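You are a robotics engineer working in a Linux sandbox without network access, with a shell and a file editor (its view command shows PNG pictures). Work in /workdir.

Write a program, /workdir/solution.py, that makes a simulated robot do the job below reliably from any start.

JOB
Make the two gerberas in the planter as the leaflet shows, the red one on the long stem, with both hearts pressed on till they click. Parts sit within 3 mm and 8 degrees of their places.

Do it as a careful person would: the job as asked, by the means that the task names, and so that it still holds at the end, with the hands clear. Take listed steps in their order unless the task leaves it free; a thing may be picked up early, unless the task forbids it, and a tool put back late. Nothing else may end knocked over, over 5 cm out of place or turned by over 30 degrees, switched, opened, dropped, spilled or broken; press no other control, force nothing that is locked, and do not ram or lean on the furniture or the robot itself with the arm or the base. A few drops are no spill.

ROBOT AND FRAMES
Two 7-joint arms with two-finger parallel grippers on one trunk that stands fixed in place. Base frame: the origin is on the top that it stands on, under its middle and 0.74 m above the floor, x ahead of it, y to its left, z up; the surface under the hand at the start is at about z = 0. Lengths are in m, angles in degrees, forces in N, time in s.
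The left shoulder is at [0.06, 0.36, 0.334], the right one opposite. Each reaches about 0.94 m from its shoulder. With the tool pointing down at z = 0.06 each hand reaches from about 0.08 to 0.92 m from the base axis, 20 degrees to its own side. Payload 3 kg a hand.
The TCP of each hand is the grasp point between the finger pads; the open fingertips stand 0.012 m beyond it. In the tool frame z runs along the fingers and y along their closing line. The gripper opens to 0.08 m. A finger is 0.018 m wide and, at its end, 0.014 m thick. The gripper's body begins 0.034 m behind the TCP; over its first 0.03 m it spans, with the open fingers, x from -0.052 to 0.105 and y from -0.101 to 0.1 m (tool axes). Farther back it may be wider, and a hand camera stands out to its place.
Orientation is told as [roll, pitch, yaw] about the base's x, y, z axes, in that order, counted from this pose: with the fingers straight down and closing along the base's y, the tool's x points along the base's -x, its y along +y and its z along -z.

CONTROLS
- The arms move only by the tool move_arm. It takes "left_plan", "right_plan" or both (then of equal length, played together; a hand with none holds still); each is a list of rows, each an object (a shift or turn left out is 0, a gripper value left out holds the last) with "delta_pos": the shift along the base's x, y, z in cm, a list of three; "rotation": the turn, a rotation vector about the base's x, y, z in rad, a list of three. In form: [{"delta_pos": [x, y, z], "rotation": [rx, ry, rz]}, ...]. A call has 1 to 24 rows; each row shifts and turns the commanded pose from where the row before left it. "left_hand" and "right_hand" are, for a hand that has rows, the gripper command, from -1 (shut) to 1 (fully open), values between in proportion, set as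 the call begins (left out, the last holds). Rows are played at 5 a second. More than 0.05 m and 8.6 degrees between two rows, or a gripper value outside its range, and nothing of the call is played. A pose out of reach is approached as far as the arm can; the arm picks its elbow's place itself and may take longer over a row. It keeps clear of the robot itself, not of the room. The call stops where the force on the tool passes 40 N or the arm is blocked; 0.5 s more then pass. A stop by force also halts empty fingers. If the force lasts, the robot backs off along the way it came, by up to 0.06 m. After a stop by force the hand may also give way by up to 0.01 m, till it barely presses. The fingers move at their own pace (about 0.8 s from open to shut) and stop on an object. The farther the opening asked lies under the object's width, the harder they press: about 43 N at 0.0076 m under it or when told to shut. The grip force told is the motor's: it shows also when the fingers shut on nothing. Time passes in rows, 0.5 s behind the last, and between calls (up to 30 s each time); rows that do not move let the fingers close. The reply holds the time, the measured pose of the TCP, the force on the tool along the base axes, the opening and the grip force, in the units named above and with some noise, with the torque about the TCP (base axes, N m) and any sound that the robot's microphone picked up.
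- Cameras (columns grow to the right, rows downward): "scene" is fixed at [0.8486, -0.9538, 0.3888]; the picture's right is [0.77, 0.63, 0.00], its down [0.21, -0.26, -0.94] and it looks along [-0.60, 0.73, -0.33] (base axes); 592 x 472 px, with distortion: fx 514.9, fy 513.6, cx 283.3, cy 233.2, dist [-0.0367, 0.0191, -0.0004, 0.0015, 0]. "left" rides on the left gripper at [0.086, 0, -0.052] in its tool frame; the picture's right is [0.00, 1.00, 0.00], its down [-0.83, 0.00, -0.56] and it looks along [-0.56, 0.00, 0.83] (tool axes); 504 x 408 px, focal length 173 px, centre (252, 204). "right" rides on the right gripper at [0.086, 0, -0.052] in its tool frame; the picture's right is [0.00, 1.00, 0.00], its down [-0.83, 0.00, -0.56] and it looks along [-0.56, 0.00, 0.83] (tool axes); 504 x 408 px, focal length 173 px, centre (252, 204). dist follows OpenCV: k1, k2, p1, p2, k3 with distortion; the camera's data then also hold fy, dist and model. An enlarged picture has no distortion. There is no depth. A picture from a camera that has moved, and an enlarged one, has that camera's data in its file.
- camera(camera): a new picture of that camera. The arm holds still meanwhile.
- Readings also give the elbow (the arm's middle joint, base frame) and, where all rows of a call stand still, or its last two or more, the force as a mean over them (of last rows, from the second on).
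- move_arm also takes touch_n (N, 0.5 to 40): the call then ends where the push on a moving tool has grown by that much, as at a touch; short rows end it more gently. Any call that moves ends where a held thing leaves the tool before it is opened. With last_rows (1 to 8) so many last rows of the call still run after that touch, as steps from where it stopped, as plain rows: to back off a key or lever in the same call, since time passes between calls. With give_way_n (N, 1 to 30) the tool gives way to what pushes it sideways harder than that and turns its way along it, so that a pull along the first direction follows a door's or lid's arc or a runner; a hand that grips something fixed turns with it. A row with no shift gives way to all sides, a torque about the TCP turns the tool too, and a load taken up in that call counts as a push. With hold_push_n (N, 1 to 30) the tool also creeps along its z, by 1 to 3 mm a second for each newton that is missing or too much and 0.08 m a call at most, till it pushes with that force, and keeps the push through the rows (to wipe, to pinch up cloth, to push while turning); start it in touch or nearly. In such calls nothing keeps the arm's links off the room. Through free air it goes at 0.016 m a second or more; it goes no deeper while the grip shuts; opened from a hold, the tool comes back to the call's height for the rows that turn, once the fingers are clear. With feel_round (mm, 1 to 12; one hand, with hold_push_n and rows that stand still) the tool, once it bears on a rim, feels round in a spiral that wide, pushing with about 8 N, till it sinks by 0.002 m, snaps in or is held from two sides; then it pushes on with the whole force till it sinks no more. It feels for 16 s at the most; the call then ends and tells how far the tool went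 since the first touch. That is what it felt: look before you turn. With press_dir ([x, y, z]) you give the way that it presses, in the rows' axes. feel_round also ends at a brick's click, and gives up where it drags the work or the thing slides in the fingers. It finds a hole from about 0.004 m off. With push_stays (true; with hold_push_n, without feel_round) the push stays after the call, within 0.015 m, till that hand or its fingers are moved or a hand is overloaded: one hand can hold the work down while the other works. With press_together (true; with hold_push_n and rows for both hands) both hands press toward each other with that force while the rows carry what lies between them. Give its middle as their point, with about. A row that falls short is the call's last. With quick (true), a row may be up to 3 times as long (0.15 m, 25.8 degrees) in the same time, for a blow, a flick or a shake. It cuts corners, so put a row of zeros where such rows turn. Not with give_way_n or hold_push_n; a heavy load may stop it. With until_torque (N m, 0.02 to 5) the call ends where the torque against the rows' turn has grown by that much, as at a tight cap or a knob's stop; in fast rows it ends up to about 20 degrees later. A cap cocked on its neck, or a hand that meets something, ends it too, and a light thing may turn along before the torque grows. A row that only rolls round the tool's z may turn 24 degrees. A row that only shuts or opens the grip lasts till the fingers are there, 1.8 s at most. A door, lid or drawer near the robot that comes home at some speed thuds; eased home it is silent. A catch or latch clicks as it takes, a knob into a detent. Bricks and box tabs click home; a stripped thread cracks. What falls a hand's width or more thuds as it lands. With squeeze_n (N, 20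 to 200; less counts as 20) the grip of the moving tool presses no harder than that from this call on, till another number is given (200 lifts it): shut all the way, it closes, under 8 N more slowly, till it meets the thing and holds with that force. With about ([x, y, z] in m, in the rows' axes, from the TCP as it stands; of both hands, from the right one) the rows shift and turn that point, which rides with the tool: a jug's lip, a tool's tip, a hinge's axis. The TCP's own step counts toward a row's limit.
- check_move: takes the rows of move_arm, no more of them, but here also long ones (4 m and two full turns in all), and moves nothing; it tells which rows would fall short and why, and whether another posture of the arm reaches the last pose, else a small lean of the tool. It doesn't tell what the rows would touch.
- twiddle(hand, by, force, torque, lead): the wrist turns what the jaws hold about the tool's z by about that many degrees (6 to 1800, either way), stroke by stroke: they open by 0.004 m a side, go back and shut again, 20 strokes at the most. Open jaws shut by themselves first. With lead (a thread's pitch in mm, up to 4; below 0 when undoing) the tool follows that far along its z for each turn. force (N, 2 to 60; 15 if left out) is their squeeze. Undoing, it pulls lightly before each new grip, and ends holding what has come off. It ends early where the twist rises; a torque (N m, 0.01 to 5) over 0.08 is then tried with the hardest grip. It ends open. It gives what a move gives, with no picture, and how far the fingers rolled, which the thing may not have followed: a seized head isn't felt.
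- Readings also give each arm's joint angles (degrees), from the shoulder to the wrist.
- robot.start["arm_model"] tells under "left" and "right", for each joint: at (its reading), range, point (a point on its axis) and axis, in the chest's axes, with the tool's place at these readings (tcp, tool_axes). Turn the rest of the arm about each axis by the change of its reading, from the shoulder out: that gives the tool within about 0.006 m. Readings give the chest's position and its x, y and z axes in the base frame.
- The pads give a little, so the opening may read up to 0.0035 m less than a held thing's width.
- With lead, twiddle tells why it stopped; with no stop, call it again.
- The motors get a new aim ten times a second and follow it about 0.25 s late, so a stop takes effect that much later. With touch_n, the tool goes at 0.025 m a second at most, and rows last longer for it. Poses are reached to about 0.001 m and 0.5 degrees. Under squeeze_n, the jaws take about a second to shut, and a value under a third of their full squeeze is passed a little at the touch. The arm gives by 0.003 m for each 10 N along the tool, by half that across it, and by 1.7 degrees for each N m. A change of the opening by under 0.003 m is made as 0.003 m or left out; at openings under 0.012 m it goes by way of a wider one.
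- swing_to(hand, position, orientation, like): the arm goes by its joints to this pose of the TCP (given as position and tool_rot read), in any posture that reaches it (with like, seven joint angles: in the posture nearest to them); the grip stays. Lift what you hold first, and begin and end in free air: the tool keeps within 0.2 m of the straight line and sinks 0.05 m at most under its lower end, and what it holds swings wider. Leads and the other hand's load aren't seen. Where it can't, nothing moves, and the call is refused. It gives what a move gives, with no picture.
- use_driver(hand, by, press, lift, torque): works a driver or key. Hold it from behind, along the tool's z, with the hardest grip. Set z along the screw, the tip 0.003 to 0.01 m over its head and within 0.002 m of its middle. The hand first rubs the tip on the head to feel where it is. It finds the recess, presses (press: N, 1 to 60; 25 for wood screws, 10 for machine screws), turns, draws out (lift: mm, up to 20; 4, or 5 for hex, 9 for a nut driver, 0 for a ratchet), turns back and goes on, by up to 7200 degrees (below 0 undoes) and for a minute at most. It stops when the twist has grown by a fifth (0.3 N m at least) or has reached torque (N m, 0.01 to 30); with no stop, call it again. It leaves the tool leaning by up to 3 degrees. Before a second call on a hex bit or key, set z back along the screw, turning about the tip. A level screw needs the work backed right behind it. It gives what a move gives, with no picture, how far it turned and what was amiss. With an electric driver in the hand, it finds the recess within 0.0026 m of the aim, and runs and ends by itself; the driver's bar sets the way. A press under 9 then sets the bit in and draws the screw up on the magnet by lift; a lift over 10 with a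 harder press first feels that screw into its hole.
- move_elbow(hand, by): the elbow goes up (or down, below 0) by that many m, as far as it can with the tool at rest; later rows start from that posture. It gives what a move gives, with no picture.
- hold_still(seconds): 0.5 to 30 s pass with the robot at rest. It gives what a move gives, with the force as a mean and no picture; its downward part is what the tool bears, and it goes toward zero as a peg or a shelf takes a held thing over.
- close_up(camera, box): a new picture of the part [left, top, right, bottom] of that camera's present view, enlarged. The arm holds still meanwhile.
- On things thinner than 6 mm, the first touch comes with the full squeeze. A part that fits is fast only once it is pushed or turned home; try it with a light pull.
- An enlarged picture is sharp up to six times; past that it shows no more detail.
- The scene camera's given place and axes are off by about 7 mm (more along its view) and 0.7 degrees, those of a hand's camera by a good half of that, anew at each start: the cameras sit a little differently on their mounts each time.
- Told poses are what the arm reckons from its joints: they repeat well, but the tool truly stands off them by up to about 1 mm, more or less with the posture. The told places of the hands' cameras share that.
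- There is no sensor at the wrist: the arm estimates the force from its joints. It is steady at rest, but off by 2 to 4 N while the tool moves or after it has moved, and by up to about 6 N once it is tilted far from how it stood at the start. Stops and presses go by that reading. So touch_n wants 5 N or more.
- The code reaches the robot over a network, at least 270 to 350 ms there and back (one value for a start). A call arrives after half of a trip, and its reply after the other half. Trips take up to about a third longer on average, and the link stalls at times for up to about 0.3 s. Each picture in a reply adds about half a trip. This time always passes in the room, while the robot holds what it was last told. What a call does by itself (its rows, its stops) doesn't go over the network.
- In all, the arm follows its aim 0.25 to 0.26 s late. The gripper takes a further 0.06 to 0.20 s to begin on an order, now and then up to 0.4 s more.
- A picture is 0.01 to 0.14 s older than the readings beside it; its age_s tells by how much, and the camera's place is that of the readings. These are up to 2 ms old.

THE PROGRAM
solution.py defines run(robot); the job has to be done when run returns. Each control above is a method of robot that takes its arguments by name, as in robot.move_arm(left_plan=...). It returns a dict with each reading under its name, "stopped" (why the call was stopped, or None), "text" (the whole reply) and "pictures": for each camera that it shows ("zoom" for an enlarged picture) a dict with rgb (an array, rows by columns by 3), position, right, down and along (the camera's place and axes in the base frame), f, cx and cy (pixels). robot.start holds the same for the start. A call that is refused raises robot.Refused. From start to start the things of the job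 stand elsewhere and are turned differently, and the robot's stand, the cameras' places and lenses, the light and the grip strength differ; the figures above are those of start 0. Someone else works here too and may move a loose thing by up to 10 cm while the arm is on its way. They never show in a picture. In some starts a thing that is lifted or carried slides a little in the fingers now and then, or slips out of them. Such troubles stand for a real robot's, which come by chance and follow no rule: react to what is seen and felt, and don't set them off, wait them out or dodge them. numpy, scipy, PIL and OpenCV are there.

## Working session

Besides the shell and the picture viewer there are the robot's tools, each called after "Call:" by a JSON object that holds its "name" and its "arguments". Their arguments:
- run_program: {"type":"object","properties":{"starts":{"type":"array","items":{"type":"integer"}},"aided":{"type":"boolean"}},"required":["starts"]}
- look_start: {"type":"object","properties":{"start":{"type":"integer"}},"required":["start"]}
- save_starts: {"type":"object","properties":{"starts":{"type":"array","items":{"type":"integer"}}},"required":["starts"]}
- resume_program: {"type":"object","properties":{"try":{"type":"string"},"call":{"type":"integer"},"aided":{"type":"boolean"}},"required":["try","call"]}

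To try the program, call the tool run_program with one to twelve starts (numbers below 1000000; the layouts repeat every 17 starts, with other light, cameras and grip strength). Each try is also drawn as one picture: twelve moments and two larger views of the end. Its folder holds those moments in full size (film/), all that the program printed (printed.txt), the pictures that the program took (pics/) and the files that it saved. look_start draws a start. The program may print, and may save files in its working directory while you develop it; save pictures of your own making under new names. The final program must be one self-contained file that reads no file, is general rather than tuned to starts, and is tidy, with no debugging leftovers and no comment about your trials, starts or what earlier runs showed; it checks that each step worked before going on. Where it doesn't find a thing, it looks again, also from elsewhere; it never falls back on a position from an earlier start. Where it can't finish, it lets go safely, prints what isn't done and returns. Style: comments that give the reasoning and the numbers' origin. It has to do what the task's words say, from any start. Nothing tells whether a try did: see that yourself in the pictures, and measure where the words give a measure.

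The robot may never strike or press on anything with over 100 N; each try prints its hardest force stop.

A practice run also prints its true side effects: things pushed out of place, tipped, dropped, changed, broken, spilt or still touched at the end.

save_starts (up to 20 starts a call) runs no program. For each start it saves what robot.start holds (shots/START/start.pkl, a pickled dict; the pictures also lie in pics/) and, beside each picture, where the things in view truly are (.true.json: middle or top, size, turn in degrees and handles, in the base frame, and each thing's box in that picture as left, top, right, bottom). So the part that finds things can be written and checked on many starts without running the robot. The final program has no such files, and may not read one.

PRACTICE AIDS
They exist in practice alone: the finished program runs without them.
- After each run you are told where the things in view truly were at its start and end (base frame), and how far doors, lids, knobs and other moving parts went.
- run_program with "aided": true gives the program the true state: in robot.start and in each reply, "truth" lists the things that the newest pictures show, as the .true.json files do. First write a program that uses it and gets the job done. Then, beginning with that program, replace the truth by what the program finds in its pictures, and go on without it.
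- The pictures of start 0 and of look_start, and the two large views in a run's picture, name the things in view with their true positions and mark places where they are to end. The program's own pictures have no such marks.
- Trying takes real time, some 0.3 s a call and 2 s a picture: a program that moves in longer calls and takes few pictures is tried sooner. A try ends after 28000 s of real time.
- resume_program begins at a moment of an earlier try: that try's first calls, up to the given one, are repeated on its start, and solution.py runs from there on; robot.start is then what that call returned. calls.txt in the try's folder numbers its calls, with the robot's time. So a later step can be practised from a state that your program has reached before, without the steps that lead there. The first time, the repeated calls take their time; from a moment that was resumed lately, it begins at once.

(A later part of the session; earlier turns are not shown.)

```bash
cd /workdir && n=$(grep -n "^PICK heart" runs/049_start202/log.txt | tail -1 | cut -d: -f1); grep -h "^PICK\|^SHORT\|^>>>" runs/049_start202/log.txt | cut -c1-100 | tail -32; sed -n "$((n+16)),\$p" runs/049_start202/log.txt | cut -c1-170 | head -32; echo; grep -n -B3 -A2 "40 N\|passed" runs/049_start196/log.txt | cut -c1-260; grep -n -B4 -A2 "no free way" runs/049_start190/log.txt | cut -c1-200
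```

```text
>>> the large red ring is not where it was
>>> the large red ring is not where it was
PICK short stem [ 0.421 -0.124  0.131] left worth 0.019 pitch 0.00 True tilt 0
SHORT short stem 0.1 calls 8 off [ 0.2 -0.7]
PICK long stem [ 0.384 -0.032  0.166] left worth 0.020 pitch 0.00 True tilt 0
SHORT long stem 0.4 calls 6 off [ 0.4 -0.4]
PICK sepal ring [ 0.107 -0.134  0.011] left worth 0.020 pitch 0.00 True tilt 0
SHORT sepal ring 0.0 calls 7 off [ 0.4 -1.3]
PICK sepal ring [ 0.408 -0.482  0.011] right worth 0.018 pitch 0.25 True tilt 0
SHORT sepal ring -0.0 calls 4 off [-0.1  0.8]
PICK large yellow ring [ 0.566 -0.206  0.011] left worth 0.018 pitch 0.25 True tilt 0
SHORT large yellow ring -0.0 calls 5 off [-0.4 -0.6]
PICK large red ring [0.283 0.116 0.011] left worth 0.020 pitch 0.00 True tilt 0
SHORT large red ring 0.7 calls 7 off [-0.1 -0.1]
PICK small yellow ring [0.095 0.102 0.011] right worth 0.019 pitch 0.00 False tilt 0
PICK small yellow ring [0.242 0.053 0.011] left worth 0.019 pitch 0.00 True tilt 0
SHORT small yellow ring 0.2 calls 4 off [0.3 0.3]
PICK small red ring [ 0.413 -0.343  0.011] left worth 0.020 pitch 0.00 True tilt 0
SHORT small red ring -0.4 calls 4 off [-0.1 -0.8]
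PICK heart [ 0.158 -0.012  0.014] left worth 0.020 pitch 0.00 True tilt 0
SHORT heart 1.9 calls 7 off [ 0.4 -1. ]
PICK heart [ 0.538 -0.529  0.014] right worth 0.018 pitch 0.25 True tilt 0
>>> the heart has slipped out of the fingers
>>> SEARCH heart [ 0.398 -0.263  0.007] score 2.24 [ 0.399 -0.262  0.007] tilt 0 pics 154
PICK heart [ 0.399 -0.262  0.014] left worth 0.018 pitch 0.25 True tilt 0
SHORT heart 1.4 calls 4 off [-0.1 -0.8]
>>> Both gerberas are made.
489 1110s close_up left look_at<sighted<close_on #158  
   sight 0.74 [-0.6  0.   0. ] sighted
490 1112s move_arm left go<pick<pick t=807.1 [0.3955,-0.2867,0.1132] [-0.2,14.6,-95.0] F[0.5,-0.2,-1.7] w=0.0266 q=[69,57,-8,61,-1,75,-30]  
491 1115s swing_to left swing<follow<travel t=809.4 [0.3326,-0.2544,0.2203] [2.3,15.6,-97.5] F[0.0,-1.6,-0.2] w=0.0266 q=[80,37,-15,82,-1,75,-31] dq=0.6  
492 1117s swing_to left swing<follow<travel t=811.0 [0.2702,-0.1821,0.293] [0.1,14.5,-100.0] F[0.1,-2.1,-1.3] w=0.0266 q=[88,16,-19,103,-2,75,-30] dq=2.8  
493 1117s check_move left can_go<approach<thread  
494 1119s close_up left look_at<measure<thread #159  
   sight 0.60 [-0.6 -0.7  0. ] measure
495 1120s check_move left can_go<measure<thread  
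496 1124s move_arm left go<measure<thread t=816.3 [0.2629,-0.2254,0.2322] [0.1,14.5,-100.0] F[1.5,-1.0,0.2] w=0.0266 q=[87,26,-16,96,0,71,-29]  
497 1125s close_up left look_at<measure<thread #160  
   sight 0.58 [0.  0.8 0. ] measure
498 1128s move_arm left go<lower<lower t=818.2 [0.27,-0.1821,0.2323] [0.1,14.4,-100.0] F[0.2,-1.5,-1.7] w=0.0266 q=[86,19,-17,107,-2,67,-29]  
499 1129s close_up left look_at<sighted<remeasure #161  
   sight 0.78 [-0.  -0.4  0. ] sighted
SLIDE [ 0.1 -0.  -0.4] [0. 0. 0.]
500 1131s move_arm left go<settle<lower t=820.0 [0.27,-0.1817,0.206] [0.1,14.5,-100.0] F[0.4,-0.6,-0.2] w=0.0266 q=[86,21,-16,108,-2,64,-29]  
501 1136s move_arm left push<lower<lower t=822.6 [0.2699,-0.1826,0.196] [0.1,14.5,-100.0] F[0.9,-0.7,1.1] w=0.0266 q=[86,22,-16,108,-2,63,-29] stopped in row 8 (left hand
SHORT heart 1.4 calls 4 off [-0.1 -0.8]
502 1140s move_arm left push<press_home<thread t=824.1 [0.2703,-0.1822,0.1957] [0.2,14.3,-100.0] F[0.6,-0.9,8.2] w=0.0266 q=[85,22,-16,108,-2,63,-29]  
503 1144s move_arm left push<press_home<thread t=825.6 [0.2705,-0.1819,0.1954] [0.3,14.2,-100.0] F[0.7,-0.9,13.9] w=0.0266 q=[85,22,-16,109,-2,62,-29]  
504 1148s move_arm left push<press_home<thread t=827.1 [0.2703,-0.1831,0.194] [0.4,14.0,-99.9] F[1.1,-1.0,19.6] w=0.0266 q=[85,22,-16,109,-2,62,-29]  {'heard': 'snap'}
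505 1150s move_arm left go<rise<press_home t=828.2 [0.2705,-0.182,0.1941] [0.3,14.5,-99.9] F[1.2,-0.9,0.8] w=0.0266 q=[85,22,-16,108,-2,62,-29]  
506 1153s move_arm left go<thread<place t=829.3 [0.2709,-0.1822,0.1942] [-0.1,14.6,-100.0] F[1.2,-0.8,0.1] w=0.0266 q=[85,22,-16,108,-1,63,-29]  
507 1156s move_arm left grip<let_go<place t=830.6 [0.2701,-0.1817,0.1942] [-0.1,14.7,-100.0] F[0.5,-0.4,-0.3] w=0.0397 q=[85,22,-16,108,-2,63,-29]  
508 1157s move_arm left go<rise<place t=832.1 [0.2699,-0.1816,0.285] [0.0,14.6,-100.0] F[0.4,-0.4,-0.7] w=0.0397 q=[84,16,-15,103,-3,74,-29]  
509 1158s close_up left look_at<shows<place #162  
   sight 0.70 [ 3.2 -0.3  0. ] shows
510 1160s swing_to left swing<follow<rest t=834.7 [0.4913,-0.0287,0.4483] [1.1,3.3,-46.2] F[-0.1,-0.6,-1.2] w=0.0397 q=[56,6,-14,94,0,84,-4] dq=0.4  
511 1163s swing_to left swing<follow<rest t=836.9 [0.369,0.1819,0.767] [0.0,-0.2,-30.0] F[1.5,-0.1,-0.4] w=0.0397 q=[33,-9,-2,58,0,131,0] dq=3.2  
>>> Both gerberas are made.

364-204 492s swing_to right swing<follow<travel t=344.2 [0.514,-0.2198,0.0984] [0.0,0.1,-0.1] F[-1.7,1.1,-0.3] w=0.0177 q=[17,14,0,142,0,24,17] dq=0.4  
365-205 492s check_move right can_go<approach<lay_down  
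366-206 496s move_arm right go<lay_down<set_aside t=348.2 [0.5142,-0.2198,0.0279] [0.0,0.1,-0.2] F[-0.3,2.0,-0.1] w=0.0177 q=[17,25,0,140,0,15,18]  
367:207 499s move_arm right push<lay_down<set_aside t=350.5 [0.5148,-0.2196,0.0175] [0.0,0.1,-0.2] F[-2.0,0.8,1.1] w=0.0177 q=[17,27,0,139,0,14,18] stopped in row 8 (right hand): the force on the tool passed its limit at 40 N (the readings are from after the s
368:208 501s move_arm right go<lay_down<set_aside t=351.5 [0.5148,-0.2197,0.0175] [0.0,0.1,-0.2] F[-1.6,0.6,0.4] w=0.0177 q=[17,27,0,139,0,14,18]  {'stops so far': '1, the hardest at 40 N'}
369:209 502s move_arm right grip<let_go<lay_down t=352.7 [0.5147,-0.2197,0.0174] [0.0,0.1,-0.2] F[-1.4,0.8,0.5] w=0.0328 q=[17,27,0,139,0,14,18]  {'stops so far': '1, the hardest at 40 N'}
370:210 503s move_arm right go<lay_down<set_aside t=354.1 [0.5142,-0.2197,0.0985] [0.0,0.0,-0.2] F[-1.3,1.4,0.0] w=0.0328 q=[17,14,0,142,0,24,17]  {'stops so far': '1, the hardest at 40 N'}
371-PICK sepal ring [ 0.421 -0.337  0.011] left worth 0.019 pitch 0.00 True tilt 0
372:211 521s move_arm left grip<pick<pick t=363.3 [0.3338,0.1308,0.7668] [0.1,-0.1,-40.0] F[1.6,-1.1,0.5] w=0.0328 q=[36,-9,3,58,0,131,0]  {'stops so far': '1, the hardest at 40 N'}
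373:212 523s swing_to right swing<follow<rest t=366.0 [0.6078,-0.1764,0.4389] [-0.1,0.1,9.8] F[-0.2,1.3,-0.5] w=0.0328 q=[16,3,3,99,0,78,9] dq=2.4  {'stops so far': '1, the hardest at 40 N'}
374:213 525s swing_to right swing<follow<rest t=368.2 [0.3953,-0.2379,0.7672] [0.1,0.0,20.1] F[-1.6,0.4,-0.1] w=0.0328 q=[16,-8,3,57,1,131,-1] dq=4.2  {'stops so far': '1, the hardest at 40 N'}
375:214 528s swing_to left swing<follow<travel t=371.1 [0.5656,-0.1024,0.4513] [-4.4,0.9,-107.7] F[0.2,0.8,0.3] w=0.0328 q=[40,31,3,56,0,97,-65] dq=1.8  {'stops so far': '1, the hardest at 40 N'}
376:215 529s swing_to left swing<follow<travel t=373.1 [0.421,-0.3372,0.1165] [0.0,0.1,-150.0] F[-0.7,-0.3,0.4] w=0.0328 q=[62,60,2,56,-2,64,-87] dq=2.1  {'stops so far': '1, the hardest at 40 N'}
377-216 530s check_move left can_go<approach<pick  
378-217 531s close_up left look_at<measure<pick #78  
379-   sight 0.77 [ 0.3 -1.   0. ] measure
380-218 532s check_move left can_go<measure<pick  
381:219 536s move_arm left go<measure<pick t=378.5 [0.3683,-0.367,0.0569] [0.1,0.1,-150.0] F[0.4,-0.7,-0.5] w=0.0328 q=[66,68,3,50,-3,62,-82]  {'stops so far': '1, the hardest at 40 N'}
382-220 537s close_up left look_at<measure<pick #79  
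383-   sight 0.83 [-0.3 -0.3  0. ] measure
384:221 540s move_arm left go<pick<pick t=382.3 [0.4209,-0.3389,0.0461] [0.1,0.0,-150.0] F[1.1,0.7,0.4] w=0.0328 q=[61,68,3,51,-3,60,-86]  {'stops so far': '1, the hardest at 40 N'}
385:222 542s move_arm left go<pick<pick t=384.2 [0.4207,-0.3372,0.0182] [0.1,0.1,-150.0] F[0.0,-0.9,0.8] w=0.0328 q=[61,72,3,50,-3,59,-86]  {'stops so far': '1, the hardest at 40 N'}
386:223 544s move_arm left go<settle<pick t=385.2 [0.4222,-0.3391,0.0172] [0.2,0.1,-150.0] F[-0.5,-0.6,0.0] w=0.0328 q=[61,73,3,48,-3,59,-86]  {'stops so far': '1, the hardest at 40 N'}
387:224 545s move_arm left go<settle<pick t=386.3 [0.4199,-0.3379,0.0158] [0.1,0.1,-150.0] F[0.5,-1.0,0.8] w=0.0328 q=[61,72,3,49,-3,58,-86]  {'stops so far': '1, the hardest at 40 N'}
388:225 546s move_arm left go<settle<pick t=387.3 [0.4215,-0.338,0.0172] [0.1,0.1,-150.0] F[0.2,-0.7,-0.3] w=0.0328 q=[61,72,3,49,-3,59,-86]  {'stops so far': '1, the hardest at 40 N'}
389:226 547s move_arm left go<settle<pick t=388.3 [0.4216,-0.3381,0.0159] [0.1,0.1,-150.0] F[0.0,-0.4,0.7] w=0.0328 q=[61,73,3,49,-3,59,-86]  {'stops so far': '1, the hardest at 40 N'}
390-227 548s close_up left look_at<sighted<close_on #80  
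391-   sight 0.89 [0.1 0.1 0. ] sighted
392:228 550s move_arm left grip<close_on<pick t=390.2 [0.4207,-0.3388,0.016] [-0.4,0.0,-150.0] F[0.6,-0.6,1.1] w=0.0175 q=[61,73,3,47,-3,60,-86]  {'stops so far': '1, the hardest at 40 N'}
393-229 551s close_up left look_at<sighted<close_on #81  
394-   sight 0.79 [ 1.2  0.8 -0. ] sighted
395:230 555s move_arm left go<pick<pick t=392.4 [0.4214,-0.3377,0.117] [-0.1,0.0,-149.9] F[0.3,0.1,-0.1] w=0.0175 q=[60,61,4,55,-4,64,-86]  {'stops so far': '1, the hardest at 40 N'}
396:231 561s swing_to right swing<follow<rest t=395.4 [0.3332,-0.1306,0.7671] [0.1,0.1,40.0] F[-0.7,-0.6,-0.5] w=0.0328 q=[37,-8,2,57,1,131,0] dq=3.1  {'stops so far': '1, the hardest at 40 N'}
397:232 564s swing_to left swing<follow<travel t=397.1 [0.307,-0.3251,0.1991] [-0.1,0.5,-165.7] F[1.7,0.9,-1.1] w=0.0175 q=[70,40,1,80,-1,60,-95] dq=0.9  {'stops so far': '1, the hardest at 40 N'}
398:233 568s swing_to left swing<follow<travel t=398.9 [0.2018,-0.2572,0.2578] [0.1,0.1,-180.0] F[0.9,-2.1,-0.7] w=0.0175 q=[75,19,2,105,-1,56,-102] dq=2.4  {'stops so far': '1, the hardest at 40 N'}
399-234 569s check_move left can_go<approach<thread  
400-235 570s close_up left look_at<measure<thread #82  
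401-   sight 0.82 [-0.7  0.1  0. ] measure
402:236 573s move_arm left go<lower<lower t=401.1 [0.2019,-0.2565,0.1964] [0.0,0.1,-180.0] F[0.5,0.1,0.2] w=0.0175 q=[75,23,3,108,-2,49,-102]  {'stops so far': '1, the hardest at 40 N'}
403-237 575s close_up left look_at<sighted<remeasure #83  
404-   sight 0.74 [0. 0. 0.] sighted
405-SLIDE [-0. -0.  0.] [0. 0. 0.]
406:238 577s move_arm left go<settle<lower t=402.8 [0.2019,-0.2567,0.1704] [0.0,0.1,-180.0] F[1.0,-0.6,0.1] w=0.0175 q=[74,26,3,108,-2,46,-102]  {'stops so far': '1, the hardest at 40 N'}
407:239 587s move_arm left push<lower<lower t=408.4 [0.2021,-0.2579,0.1259] [0.0,0.1,-180.0] F[0.3,-0.2,6.6] w=0.0175 q=[76,30,2,108,-1,41,-102]  {'stops so far': '1, the hardest at 40 N'}
408-SHORT sepal ring -0.4 calls 4 off [ 0.5 -1.1]
409:240 590s move_arm left go<thread<place t=409.4 [0.2018,-0.257,0.126] [0.0,0.1,-180.0] F[0.5,-0.8,1.0] w=0.0175 q=[76,30,2,109,-1,41,-102]  {'stops so far': '1, the hardest at 40 N'}
410:241 591s move_arm left grip<let_go<place t=410.6 [0.2017,-0.257,0.126] [0.0,0.1,-180.0] F[0.5,-0.9,0.4] w=0.0315 q=[76,30,2,109,-1,41,-102]  {'stops so far': '1, the hardest at 40 N'}
411:242 593s move_arm left go<rise<place t=412.0 [0.2015,-0.2566,0.2159] [-0.1,0.1,-180.0] F[1.0,0.3,-0.3] w=0.0315 q=[74,22,3,107,-2,52,-102]  {'stops so far': '1, the hardest at 40 N'}
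412-243 594s close_up left look_at<shows<place #84  
413-   sight 0.78 [ 0.4 -0.1  0. ] shows
414-PICK sepal ring [ 0.515 -0.22   0.011] left worth 0.020 pitch 0.00 True tilt 0
415:244 597s move_arm left grip<pick<pick t=414.4 [0.2017,-0.2568,0.2158] [0.0,0.1,-180.0] F[0.9,0.2,-0.2] w=0.0315 q=[74,22,3,107,-2,52,-102]  {'stops so far': '1, the hardest at 40 N'}
416:245 599s swing_to left swing<follow<travel t=417.1 [0.4567,-0.2634,0.1637] [3.8,0.5,-164.1] F[0.3,1.2,1.4] w=0.0315 q=[54,42,4,82,-3,52,-105] dq=1.9  {'stops so far': '1, the hardest at 40 N'}
417:246 600s swing_to left swing<follow<travel t=418.7 [0.5144,-0.2201,0.117] [0.3,-0.1,179.8] F[0.9,-0.8,-0.9] w=0.0315 q=[52,48,0,78,0,54,-129] dq=0.5  {'stops so far': '1, the hardest at 40 N'}
418-247 601s check_move left can_go<approach<pick  
419-248 602s close_up left look_at<measure<pick #85  
420-   sight 0.80 [-1.1  0.5  0. ] measure
421-249 602s check_move left can_go<measure<pick  
422:250 606s move_arm left go<measure<pick t=424.8 [0.455,-0.22,0.0568] [0.3,0.0,179.9] F[1.5,-1.0,-0.5] w=0.0315 q=[55,48,1,89,-1,43,-124]  {'stops so far': '1, the hardest at 40 N'}
423-251 607s close_up left look_at<measure<pick #86  
424-   sight 0.81 [-0.6 -0.1  0. ] measure
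425:252 610s move_arm left go<pick<pick t=428.5 [0.5129,-0.2185,0.0457] [-0.5,0.0,179.9] F[0.2,0.0,-1.4] w=0.0315 q=[51,55,1,77,-2,49,-127]  {'stops so far': '1, the hardest at 40 N'}
426:253 612s move_arm left go<pick<pick t=430.4 [0.5127,-0.2195,0.0186] [-0.4,0.1,179.9] F[1.6,-0.1,0.1] w=0.0315 q=[51,58,1,75,-2,47,-127]  {'stops so far': '1, the hardest at 40 N'}
427:254 614s move_arm left go<settle<pick t=431.4 [0.5129,-0.2191,0.0162] [-0.5,0.1,179.9] F[2.3,-0.2,0.4] w=0.0315 q=[51,59,1,75,-2,47,-127]  {'stops so far': '1, the hardest at 40 N'}
428-255 615s close_up left look_at<sighted<close_on #87  
429-   sight 0.88 [-0.2  0.2 -0. ] sighted
430:256 617s move_arm left grip<close_on<pick t=433.4 [0.5129,-0.219,0.0163] [-0.5,0.1,179.9] F[2.2,-0.1,0.3] w=0.0179 q=[51,59,1,75,-2,47,-127]  {'stops so far': '1, the hardest at 40 N'}
431-257 618s close_up left look_at<sighted<close_on #88  
432-   sight 0.82 [-0.3  0.1  0. ] sighted
433:258 621s move_arm left go<pick<pick t=435.7 [0.5136,-0.2191,0.1161] [-0.5,0.0,179.9] F[0.5,1.4,0.1] w=0.0179 q=[52,48,1,78,-1,54,-128]  {'stops so far': '1, the hardest at 40 N'}
434:259 625s swing_to left swing<follow<travel t=438.3 [0.3005,-0.1943,0.292] [-0.3,0.1,164.9] F[1.5,-0.7,-1.4] w=0.0179 q=[67,12,-1,109,0,59,-128] dq=0.3  {'stops so far': '1, the hardest at 40 N'}
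435-260 626s check_move left can_go<approach<thread  
436-261 627s close_up left look_at<measure<thread #89  
437-   sight 0.85 [-0.   0.9  0. ] measure
438-262 628s check_move left can_go<measure<thread  
439:263 633s move_arm left go<measure<thread t=443.7 [0.2418,-0.1791,0.2329] [-0.3,0.2,164.9] F[1.6,-0.6,0.7] w=0.0179 q=[69,10,2,121,-1,49,-123]  {'stops so far': '1, the hardest at 40 N'}
440-264 634s close_up left look_at<measure<thread #90  
441-   sight 0.89 [-0.3 -0.   0. ] measure
442:265 637s move_arm left go<lower<lower t=445.6 [0.2997,-0.1933,0.2317] [0.3,0.1,165.3] F[0.8,0.3,0.2] w=0.0179 q=[66,16,1,114,0,50,-128]  {'stops so far': '1, the hardest at 40 N'}
443-266 639s close_up left look_at<sighted<remeasure #91  
444-   sight 0.78 [ 0. -0.  0.] sighted
445-SLIDE [-0.  0.  0.] [0. 0. 0.]
446:267 640s move_arm left go<settle<lower t=447.2 [0.3009,-0.1934,0.2057] [0.4,0.1,165.3] F[0.3,0.3,-0.3] w=0.0179 q=[65,18,1,115,0,47,-128]  {'stops so far': '1, the hardest at 40 N'}
447:268 642s move_arm left go<settle<lower t=448.2 [0.2996,-0.1929,0.2059] [0.4,0.2,165.3] F[0.5,0.3,-1.6] w=0.0179 q=[68,18,-1,115,1,47,-129]  {'stops so far': '1, the hardest at 40 N'}
448:269 644s move_arm left go<settle<lower t=449.3 [0.2993,-0.1932,0.2045] [0.4,0.1,165.3] F[0.3,0.6,-1.2] w=0.0179 q=[68,18,-1,115,1,47,-129]  {'stops so far': '1, the hardest at 40 N'}
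< truncated lines 145-406 >
....0417 q=[46,-5,5,128,0,57,51] dq=4.6  {'stops so far': '1, the hardest at 40 N'}
711:478 1072s swing_to left swing<follow<travel t=790.7 [0.2581,0.0559,0.1144] [-0.1,-0.2,19.9] F[3.2,0.0,-0.1] w=0.0417 q=[47,-3,10,163,1,20,76] dq=10.4  {'stops so far': '1, the hardest at 40 N'}
712-479 1072s check_move left can_go<approach<pick  
713-480 1073s close_up left look_at<measure<pick #130  
714-   sight 0.95 [ 0.3 -0.9  0. ] measure
715:481 1076s move_arm left go<pick<pick t=795.1 [0.2587,0.0554,0.0444] [0.1,0.4,19.9] F[0.0,0.2,2.1] w=0.0417 q=[48,13,6,160,-9,7,83]  {'stops so far': '1, the hardest at 40 N'}
716:482 1078s move_arm left go<pick<pick t=797.0 [0.2586,0.0551,0.0163] [0.1,0.4,19.9] F[1.3,-0.6,1.9] w=0.0417 q=[52,19,2,159,-11,2,85]  {'stops so far': '1, the hardest at 40 N'}
717:483 1079s move_arm left go<settle<pick t=798.0 [0.2582,0.0546,0.0147] [0.1,0.4,19.9] F[1.9,-0.6,2.8] w=0.0417 q=[52,20,2,159,-11,2,85]  {'stops so far': '1, the hardest at 40 N'}
718-484 1080s close_up left look_at<sighted<close_on #131  
719-   sight 0.94 [ 0.1 -0.4  0. ] sighted
720:485 1082s move_arm left grip<close_on<pick t=800.3 [0.2583,0.0546,0.0148] [0.1,0.4,19.9] F[1.9,-0.6,2.7] w=0.0267 q=[52,20,2,159,-11,2,85]  {'stops so far': '1, the hardest at 40 N'}
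721-486 1083s close_up left look_at<sighted<close_on #132  
722-   sight 0.82 [-0.1 -0.1  0. ] sighted
723:487 1085s move_arm left go<pick<pick t=802.4 [0.2574,0.0555,0.1144] [0.1,0.3,19.9] F[1.9,0.2,0.2] w=0.0265 q=[44,-3,14,163,3,20,75]  {'stops so far': '1, the hardest at 40 N'}
724:488 1089s swing_to right swing<follow<rest t=804.6 [0.2891,-0.0867,0.7672] [-0.1,0.0,50.1] F[-1.4,2.8,-0.2] w=0.0306 q=[50,-9,0,57,0,131,0] dq=0.4  {'stops so far': '1, the hardest at 40 N'}
725:489 1094s swing_to left swing<follow<travel t=807.6 [0.1322,-0.1454,0.1799] [-4.2,5.4,-85.1] F[1.5,-0.1,0.0] w=0.0263 q=[68,9,13,130,2,46,-6] dq=2.4  {'stops so far': '1, the hardest at 40 N'}
726:490 1096s swing_to left swing<follow<travel t=809.4 [0.2034,-0.2571,0.2551] [0.0,0.4,-114.6] F[0.8,1.9,0.1] w=0.0263 q=[77,19,0,104,0,57,-38] dq=0.7  {'stops so far': '1, the hardest at 40 N'}
727-491 1097s check_move left can_go<approach<thread  
728-492 1098s close_up left look_at<measure<thread #133  
729-   sight 0.76 [-0.2  0.1  0. ] measure
730:493 1100s move_arm left go<lower<lower t=811.5 [0.2027,-0.2571,0.1952] [0.0,0.4,-115.2] F[1.7,0.2,1.8] w=0.0263 q=[76,24,1,107,-1,50,-38]  {'stops so far': '1, the hardest at 40 N'}
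731-494 1101s close_up left look_at<sighted<remeasure #134  
732-   sight 0.89 [-0.1 -0.1  0. ] sighted
733-SLIDE [ 0.   0.  -0.1] [0. 0. 0.]
734:495 1103s move_arm left go<settle<lower t=813.0 [0.203,-0.2563,0.1693] [0.0,0.3,-115.2] F[1.4,-0.9,0.6] w=0.0263 q=[76,26,1,108,-1,46,-38]  {'stops so far': '1, the hardest at 40 N'}
735:496 1104s move_arm left go<settle<lower t=814.0 [0.2021,-0.2569,0.1672] [-0.1,0.4,-115.2] F[1.8,-1.1,-0.1] w=0.0263 q=[76,26,1,108,-1,46,-38]  {'stops so far': '1, the hardest at 40 N'}
736:497 1106s move_arm left go<settle<lower t=815.0 [0.2031,-0.2561,0.1682] [-0.1,0.4,-115.2] F[1.3,-1.1,-0.1] w=0.0263 q=[76,26,1,108,-1,46,-38]  {'stops so far': '1, the hardest at 40 N'}
737:498 1107s move_arm left go<settle<lower t=816.0 [0.2026,-0.2577,0.1681] [-0.1,0.4,-115.2] F[1.5,-0.6,-0.2] w=0.0263 q=[76,26,1,108,-1,47,-38]  {'stops so far': '1, the hardest at 40 N'}
738:499 1112s move_arm left push<lower<lower t=818.4 [0.2027,-0.2581,0.1596] [-0.1,0.4,-115.2] F[1.0,-0.4,2.6] w=0.0263 q=[76,27,1,108,-1,46,-38] stopped in row 8 (left hand): the force on the tool changed by as much as was asked; the commanded pose now lies o
739-SHORT heart 2.4 calls 7 off [-0.1 -1.3]
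740:500 1116s move_arm left push<press_home<thread t=819.8 [0.2035,-0.2574,0.1592] [0.0,0.2,-115.2] F[0.2,-0.4,8.5] w=0.0263 q=[76,27,1,108,-1,45,-38]  {'stops so far': '1, the hardest at 40 N'}
741:501 1120s move_arm left push<press_home<thread t=821.2 [0.2031,-0.2574,0.1589] [0.2,0.1,-115.2] F[0.3,-0.1,13.3] w=0.0263 q=[76,27,1,108,-1,45,-38]  {'stops so far': '1, the hardest at 40 N'}
742:502 1124s move_arm left push<press_home<thread t=822.6 [0.2026,-0.2575,0.1578] [0.3,0.0,-115.2] F[0.1,0.5,18.9] w=0.0263 q=[76,27,1,108,-1,45,-38]  {'heard': 'snap', 'stops so far': '1, the hardest at 40 N'}
743:503 1126s move_arm left go<rise<press_home t=823.6 [0.2028,-0.2571,0.1582] [0.0,0.3,-115.2] F[0.4,0.2,2.1] w=0.0263 q=[76,27,1,108,-1,45,-38]  {'stops so far': '1, the hardest at 40 N'}
744:504 1128s move_arm left go<thread<place t=824.6 [0.2028,-0.257,0.1583] [0.0,0.3,-115.2] F[0.3,0.2,1.5] w=0.0263 q=[76,27,1,108,-1,45,-38]  {'stops so far': '1, the hardest at 40 N'}
745:505 1131s move_arm left grip<let_go<place t=826.0 [0.2028,-0.257,0.1581] [0.0,0.4,-115.2] F[0.5,0.5,0.7] w=0.0403 q=[76,27,1,108,-1,45,-38]  {'stops so far': '1, the hardest at 40 N'}
746:506 1133s move_arm left go<rise<place t=827.5 [0.2031,-0.2562,0.2485] [0.0,0.3,-115.2] F[2.2,-0.8,0.3] w=0.0403 q=[75,19,2,105,-1,56,-38]  {'stops so far': '1, the hardest at 40 N'}
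747-507 1134s close_up left look_at<shows<place #135  
748-   sight 0.87 [ 0.  -0.2  0. ] shows
749-PICK heart [ 0.324 -0.29   0.014] left worth 0.017 pitch -0.35 False tilt 0
750:508 1140s move_arm left grip<pick<pick t=832.7 [0.203,-0.2563,0.2481] [0.0,0.4,-115.2] F[2.1,-0.9,0.6] w=0.0403 q=[75,19,2,105,-1,56,-38]  {'stops so far': '1, the hardest at 40 N'}
751:509 1142s swing_to left swing<follow<travel t=835.3 [0.2732,-0.3127,0.1887] [-8.8,-4.6,-165.6] F[-0.2,-0.4,-0.1] w=0.0403 q=[66,42,8,76,-1,71,-93] dq=1.3  {'stops so far': '1, the hardest at 40 N'}
752:510 1143s swing_to left swing<follow<travel t=837.6 [0.3524,-0.3101,0.1107] [0.1,-20.1,144.9] F[1.7,0.5,2.3] w=0.0403 q=[58,66,14,46,-2,86,-149] dq=3.0  {'stops so far': '1, the hardest at 40 N'}
753-511 1144s check_move left can_go<approach<pick  
754-512 1145s close_up left look_at<measure<pick #136  
755-   sight 0.87 [ 0.5 -1.5 -0. ] measure
756:513 1148s move_arm left go<pick<pick t=842.1 [0.3339,-0.2979,0.0451] [0.0,-20.0,145.0] F[0.4,-0.4,1.4] w=0.0403 q=[57,65,14,58,-3,76,-149]  {'stops so far': '1, the hardest at 40 N'}
757:514 1149s move_arm left go<pick<pick t=844.0 [0.3258,-0.2927,0.0188] [0.0,-20.0,145.0] F[0.5,0.1,0.4] w=0.0403 q=[58,65,12,61,-1,72,-150]  {'stops so far': '1, the hardest at 40 N'}
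758:515 1150s move_arm left go<settle<pick t=845.0 [0.3251,-0.2918,0.0167] [0.0,-20.0,145.0] F[0.3,-0.9,0.4] w=0.0403 q=[58,65,12,61,-1,72,-150]  {'stops so far': '1, the hardest at 40 N'}
759-516 1151s close_up left look_at<sighted<close_on #137  
760-   sight 0.68 [ 0.1 -0.5  0. ] sighted
761:517 1153s move_arm left grip<close_on<pick t=847.0 [0.3251,-0.2918,0.0166] [0.0,-20.0,145.0] F[0.3,-0.9,0.4] w=0.0265 q=[58,65,12,61,-1,72,-150]  {'stops so far': '1, the hardest at 40 N'}
762-518 1154s close_up left look_at<sighted<close_on #138  
763-   sight 0.59 [ 0.4 -0.1  0. ] sighted
764:519 1157s move_arm left go<pick<pick t=849.1 [0.353,-0.3112,0.1102] [0.0,-20.1,145.0] F[2.1,0.4,-1.4] w=0.0265 q=[58,66,13,45,-2,87,-149]  {'stops so far': '1, the hardest at 40 N'}
765:520 1163s swing_to left swing<follow<travel t=852.2 [0.3532,-0.3599,0.1217] [8.2,-21.7,172.9] F[1.0,0.5,1.5] w=0.0265 q=[50,67,28,50,-3,72,-122] dq=0.7  {'stops so far': '1, the hardest at 40 N'}
766:521 1165s swing_to left swing<follow<travel t=853.8 [0.3451,-0.3562,0.0968] [0.0,-19.9,-165.1] F[-0.6,-1.9,-1.8] w=0.0265 q=[46,67,34,56,-13,66,-97] dq=0.4  {'stops so far': '1, the hardest at 40 N'}
767-522 1166s check_move left can_go<approach<lay_down  
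768:523 1171s move_arm left go<lay_down<set_aside t=857.7 [0.3443,-0.3562,0.0264] [0.0,-20.0,-165.2] F[2.4,0.8,1.4] w=0.0265 q=[48,75,33,52,-14,63,-99]  {'stops so far': '1, the hardest at 40 N'}
769:524 1174s move_arm left push<lay_down<set_aside t=860.1 [0.3451,-0.3567,0.0166] [0.0,-20.0,-165.2] F[1.4,1.8,2.5] w=0.0265 q=[48,76,32,50,-14,63,-100] stopped in row 8 (left hand): the force on the tool changed by as much as was asked; the commanded pose n
770:525 1175s move_arm left go<lay_down<set_aside t=861.2 [0.3452,-0.3567,0.0166] [0.0,-20.0,-165.2] F[1.6,1.7,2.4] w=0.0265 q=[48,76,32,50,-14,63,-100]  {'stops so far': '1, the hardest at 40 N'}
771:526 1176s move_arm left grip<let_go<lay_down t=862.4 [0.3447,-0.3562,0.0165] [0.0,-20.0,-165.2] F[1.6,1.6,2.3] w=0.0406 q=[48,76,32,50,-14,63,-100]  {'stops so far': '1, the hardest at 40 N'}
772:527 1177s move_arm left go<lay_down<set_aside t=863.9 [0.3447,-0.3565,0.0964] [0.0,-19.9,-165.1] F[1.1,2.3,-1.7] w=0.0406 q=[46,67,34,56,-13,66,-97]  {'stops so far': '1, the hardest at 40 N'}
773-PICK heart [ 0.344 -0.356  0.014] left worth 0.020 pitch 0.00 True tilt 0
774:528 1180s move_arm left grip<pick<pick t=865.8 [0.3447,-0.3567,0.0966] [0.0,-20.0,-165.1] F[1.1,2.0,-1.4] w=0.0406 q=[46,67,34,56,-13,66,-98]  {'stops so far': '1, the hardest at 40 N'}
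775:529 1183s swing_to left swing<follow<travel t=868.6 [0.3443,-0.3561,0.1141] [0.1,-0.3,125.0] F[0.3,-0.8,-1.1] w=0.0406 q=[68,56,1,63,-1,60,-166] dq=1.0  {'stops so far': '1, the hardest at 40 N'}
776-530 1183s check_move left can_go<approach<pick  
777-531 1184s close_up left look_at<measure<pick #139  
778-   sight 0.97 [0.5 0.9 0. ] measure
779-532 1185s check_move left can_go<measure<pick  
780:533 1187s move_arm left go<measure<pick t=874.0 [0.3103,-0.3064,0.055] [0.1,-0.2,125.1] F[1.7,-0.9,2.6] w=0.0406 q=[68,50,2,85,-2,45,-164]  {'stops so far': '1, the hardest at 40 N'}
781-534 1188s close_up left look_at<measure<pick #140  
782-   sight 0.91 [0.  0.2 0. ] measure
783:535 1191s move_arm left go<pick<pick t=877.8 [0.3444,-0.3555,0.0437] [0.1,0.0,125.1] F[0.2,-0.9,0.4] w=0.0406 q=[68,63,1,62,-1,55,-166]  {'stops so far': '1, the hardest at 40 N'}
784:536 1192s move_arm left go<pick<pick t=879.7 [0.3447,-0.3554,0.0164] [0.1,0.1,125.1] F[0.1,-0.3,1.7] w=0.0406 q=[68,67,1,59,-1,54,-166]  {'stops so far': '1, the hardest at 40 N'}
785:537 1193s move_arm left go<settle<pick t=880.7 [0.3448,-0.3553,0.0141] [0.1,0.1,125.1] F[0.4,-1.0,1.7] w=0.0406 q=[68,67,1,59,-1,54,-166]  {'stops so far': '1, the hardest at 40 N'}
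786-538 1194s close_up left look_at<sighted<close_on #141  
787-   sight 0.89 [-0.1  0.1  0. ] sighted
788:539 1196s move_arm left grip<close_on<pick t=882.6 [0.3448,-0.3553,0.0142] [0.1,0.1,125.1] F[0.4,-0.9,1.9] w=0.0265 q=[68,67,1,59,-1,54,-166]  {'stops so far': '1, the hardest at 40 N'}
789-540 1197s close_up left look_at<sighted<close_on #142  
790-   sight 0.73 [0.3 0.8 0. ] sighted
791:541 1200s move_arm left go<pick<pick t=884.9 [0.3445,-0.3553,0.1146] [0.1,0.1,125.2] F[2.2,0.5,-0.4] w=0.0265 q=[68,56,0,64,0,60,-166]  {'stops so far': '1, the hardest at 40 N'}
792:542 1203s swing_to left swing<follow<travel t=887.0 [0.3304,-0.2916,0.2173] [0.1,0.1,125.2] F[3.5,-0.8,-0.7] w=0.0265 q=[66,34,2,87,-1,59,-167] dq=1.8  {'stops so far': '1, the hardest at 40 N'}
793:543 1205s swing_to left swing<follow<travel t=888.7 [0.3005,-0.1948,0.2894] [0.1,0.1,125.1] F[0.5,-0.6,-0.2] w=0.0265 q=[63,12,3,110,-1,58,-168] dq=3.5  {'stops so far': '1, the hardest at 40 N'}
794-544 1206s check_move left can_go<approach<thread  
795-545 1207s close_up left look_at<measure<thread #143  
796-   sight 0.72 [-0.9  1.5  0. ] measure
797-546 1208s check_move left can_go<measure<thread  
798:547 1215s move_arm left go<measure<thread t=894.1 [0.266,-0.1453,0.2291] [0.1,0.1,125.1] F[2.8,-1.0,1.7] w=0.0265 q=[63,7,5,126,-1,47,-167]  {'stops so far': '1, the hardest at 40 N'}
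799-548 1216s close_up left look_at<measure<thread #144  
800-   sight 0.72 [ 0.1 -0.4  0. ] measure
801:549 1219s move_arm left go<lower<lower t=896.1 [0.3004,-0.1939,0.2294] [0.1,0.1,125.1] F[2.0,1.8,1.3] w=0.0265 q=[66,16,0,113,0,51,-168]  {'stops so far': '1, the hardest at 40 N'}
802-550 1220s close_up left look_at<sighted<remeasure #145  
803-   sight 0.73 [-0.6 -0.4  0. ] sighted
804-SLIDE [ 0.  0. -0.] [0. 0. 0.]
805:551 1223s move_arm left go<settle<lower t=897.6 [0.2995,-0.194,0.2027] [0.1,0.1,125.1] F[0.7,-1.1,0.0] w=0.0265 q=[66,18,1,114,0,47,-168]  {'stops so far': '1, the hardest at 40 N'}
806:552 1229s move_arm left push<lower<lower t=900.2 [0.2989,-0.1942,0.1937] [0.1,0.1,125.1] F[1.2,-1.0,1.2] w=0.0265 q=[66,19,1,115,0,46,-168] stopped in row 8 (left hand): the force on the tool changed by as much as was asked; the commanded pose now lies on 
807-SHORT heart 2.1 calls 4 off [-1.  -0.4]
808:553 1234s move_arm left push<press_home<thread t=901.6 [0.3004,-0.1947,0.1935] [0.1,0.2,125.1] F[1.2,-0.5,7.1] w=0.0265 q=[65,19,1,115,0,46,-168]  {'stops so far': '1, the hardest at 40 N'}
809:554 1238s move_arm left push<press_home<thread t=903.0 [0.3,-0.1942,0.1932] [0.2,0.4,125.1] F[1.7,-1.1,12.6] w=0.0265 q=[65,19,1,115,0,46,-168]  {'stops so far': '1, the hardest at 40 N'}
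810:555 1241s move_arm left push<press_home<thread t=904.5 [0.3002,-0.1944,0.1924] [0.1,0.6,125.1] F[1.4,-0.5,17.9] w=0.0265 q=[65,19,1,115,-1,45,-168]  {'heard': 'snap', 'stops so far': '1, the hardest at 40 N'}
811:556 1244s move_arm left go<rise<press_home t=905.5 [0.3,-0.1939,0.1927] [0.1,0.2,125.1] F[2.0,-1.1,1.5] w=0.0265 q=[65,19,2,115,-1,46,-168]  {'stops so far': '1, the hardest at 40 N'}
812:557 1247s move_arm left go<thread<place t=906.5 [0.3,-0.1939,0.1928] [0.1,0.2,125.1] F[1.9,-1.0,0.3] w=0.0265 q=[65,19,2,115,-1,46,-168]  {'stops so far': '1, the hardest at 40 N'}
813:558 1250s move_arm left grip<let_go<place t=908.0 [0.2999,-0.1939,0.1927] [0.1,0.1,125.1] F[1.8,-0.7,0.1] w=0.0406 q=[65,19,2,115,-1,46,-168]  {'stops so far': '1, the hardest at 40 N'}
814:559 1251s move_arm left go<rise<place t=909.4 [0.3004,-0.1941,0.2837] [0.1,0.2,125.1] F[2.1,-1.4,0.1] w=0.0406 q=[64,12,3,110,-1,57,-168]  {'stops so far': '1, the hardest at 40 N'}
815-560 1252s close_up left look_at<shows<place #146  
816-   sight 0.69 [-0.7 -0.4  0. ] shows
817:561 1255s swing_to left swing<follow<rest t=913.6 [0.5414,0.0543,0.4824] [-4.0,1.5,-101.5] F[0.4,-1.5,-0.8] w=0.0406 q=[39,5,-7,89,1,90,-70] dq=9.3  {'stops so far': '1, the hardest at 40 N'}
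818:562 1258s swing_to left swing<follow<rest t=916.2 [0.3687,0.1818,0.7668] [0.1,0.0,-30.0] F[1.0,-0.4,0.8] w=0.0406 q=[36,-9,-4,58,-1,131,1] dq=5.5  {'stops so far': '1, the hardest at 40 N'}
819->>> Both gerberas are made.
308-154 398s move_arm right grip<close_on<pick t=253.7 [0.0103,-0.1873,0.0197] [-0.4,28.8,144.8] F[-0.6,-2.7,0.5] w=0.017 q=[30,-42,121,170,63,41,-64]  
309-155 400s close_up right look_at<sighted<close_on #61  
310-   sight 0.69 [0.1 0.3 0. ] sighted
311-156 402s move_arm right go<pick<pick t=255.8 [-0.0285,-0.1595,0.1071] [-0.4,28.9,144.8] F[-0.2,-1.5,0.3] w=0.017 q=[54,-46,87,168,43,60,-54]  
312:>>> no free way for the right arm
313-REFUSED swing_to it found no way there; nothing moved right [-0.018 -0.168  0.361] [ 78. -65.  68. 156. -13.  97.  49.]
314-157 525s check_move right trace<swing<follow  
```

```bash
cd /workdir && ls && wc -l src/*.py && diff -rq src src_bak11; cat build.py
```

```text
ap1.py
ap2.py
ap3.py
ap4.py
build.py
data.py
dd.py
dev_aided.py
dev_drop.py
dev_guard.py
dev_head.py
dev_inject.py
dev_inject2.py
dev_inject3.py
dev_inject4.py
dev_inject5.py
dev_log.py
dev_probe.py
dev_run.py
dev_slide.py
dev_slip.py
dev_truth.py
dev_turn.py
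dev_x.py
dump.py
e1.py
e2.py
e3.py
e9.py
ed.py
f1.py
f2.py
f3.py
f4.py
g0.png
g1.png
g1.py
g2.png
g2.py
guardS.pkl
h1.py
k1.py
k2.py
k3.py
k4.py
k5.py
k6.py
k7.py
k8.py
k9.py
lay.py
lg.py
lib.py
m1.png
m10.pkl
m2.png
mm.py
mock.py
mont.py
o1.txt
o2.txt
o3.txt
o4.txt
old
p1.py
p2.py
p3.py
p4.py
p5.py
p6.py
p7.py
pics
plot.py
pole.py
q1.py
q2.py
q3.py
q4.py
q5.py
q6.py
q7.py
q8.py
q9.py
r1.py
r2.py
r3.py
rect.py
runs
s1.py
s2.py
s3.py
s4.py
shots
solution.py
src
src_bak1
src_bak10
src_bak11
src_bak2
src_bak3
src_bak4
src_bak5
src_bak6
src_bak7
src_bak8
src_bak9
start0
sv.py
t1.py
t2.py
t3.py
t4.py
t5.py
top.py
trk.py
truth.py
u1.py
u2.py
u3.py
u4.py
v1.py
v2.py
v3.py
w1.py
w2.py
w3.py
w4.py
w5.py
w6.py
w7.py
w8.py
w9.py
x1.py
x2.py
x3.py
y1.pkl
y1.py
y2.py
y3.py
y4.py
y5.py
y6.py
z1.pkl
z1.py
z2.py
z3.py
   273 src/a_kin.py
   344 src/b_plan.py
   163 src/c_fit.py
   263 src/d_hand.py
   208 src/e_find.py
   148 src/e_find_z.py
   969 src/f_job.py
  2368 total
import sys,glob
extra=sys.argv[1:]
src=''.join(open(f).read() for f in sorted(glob.glob('/workdir/src/*.py')))
open('/workdir/solution.py','w').write(src+''.join(open(f).read() for f in extra))
```

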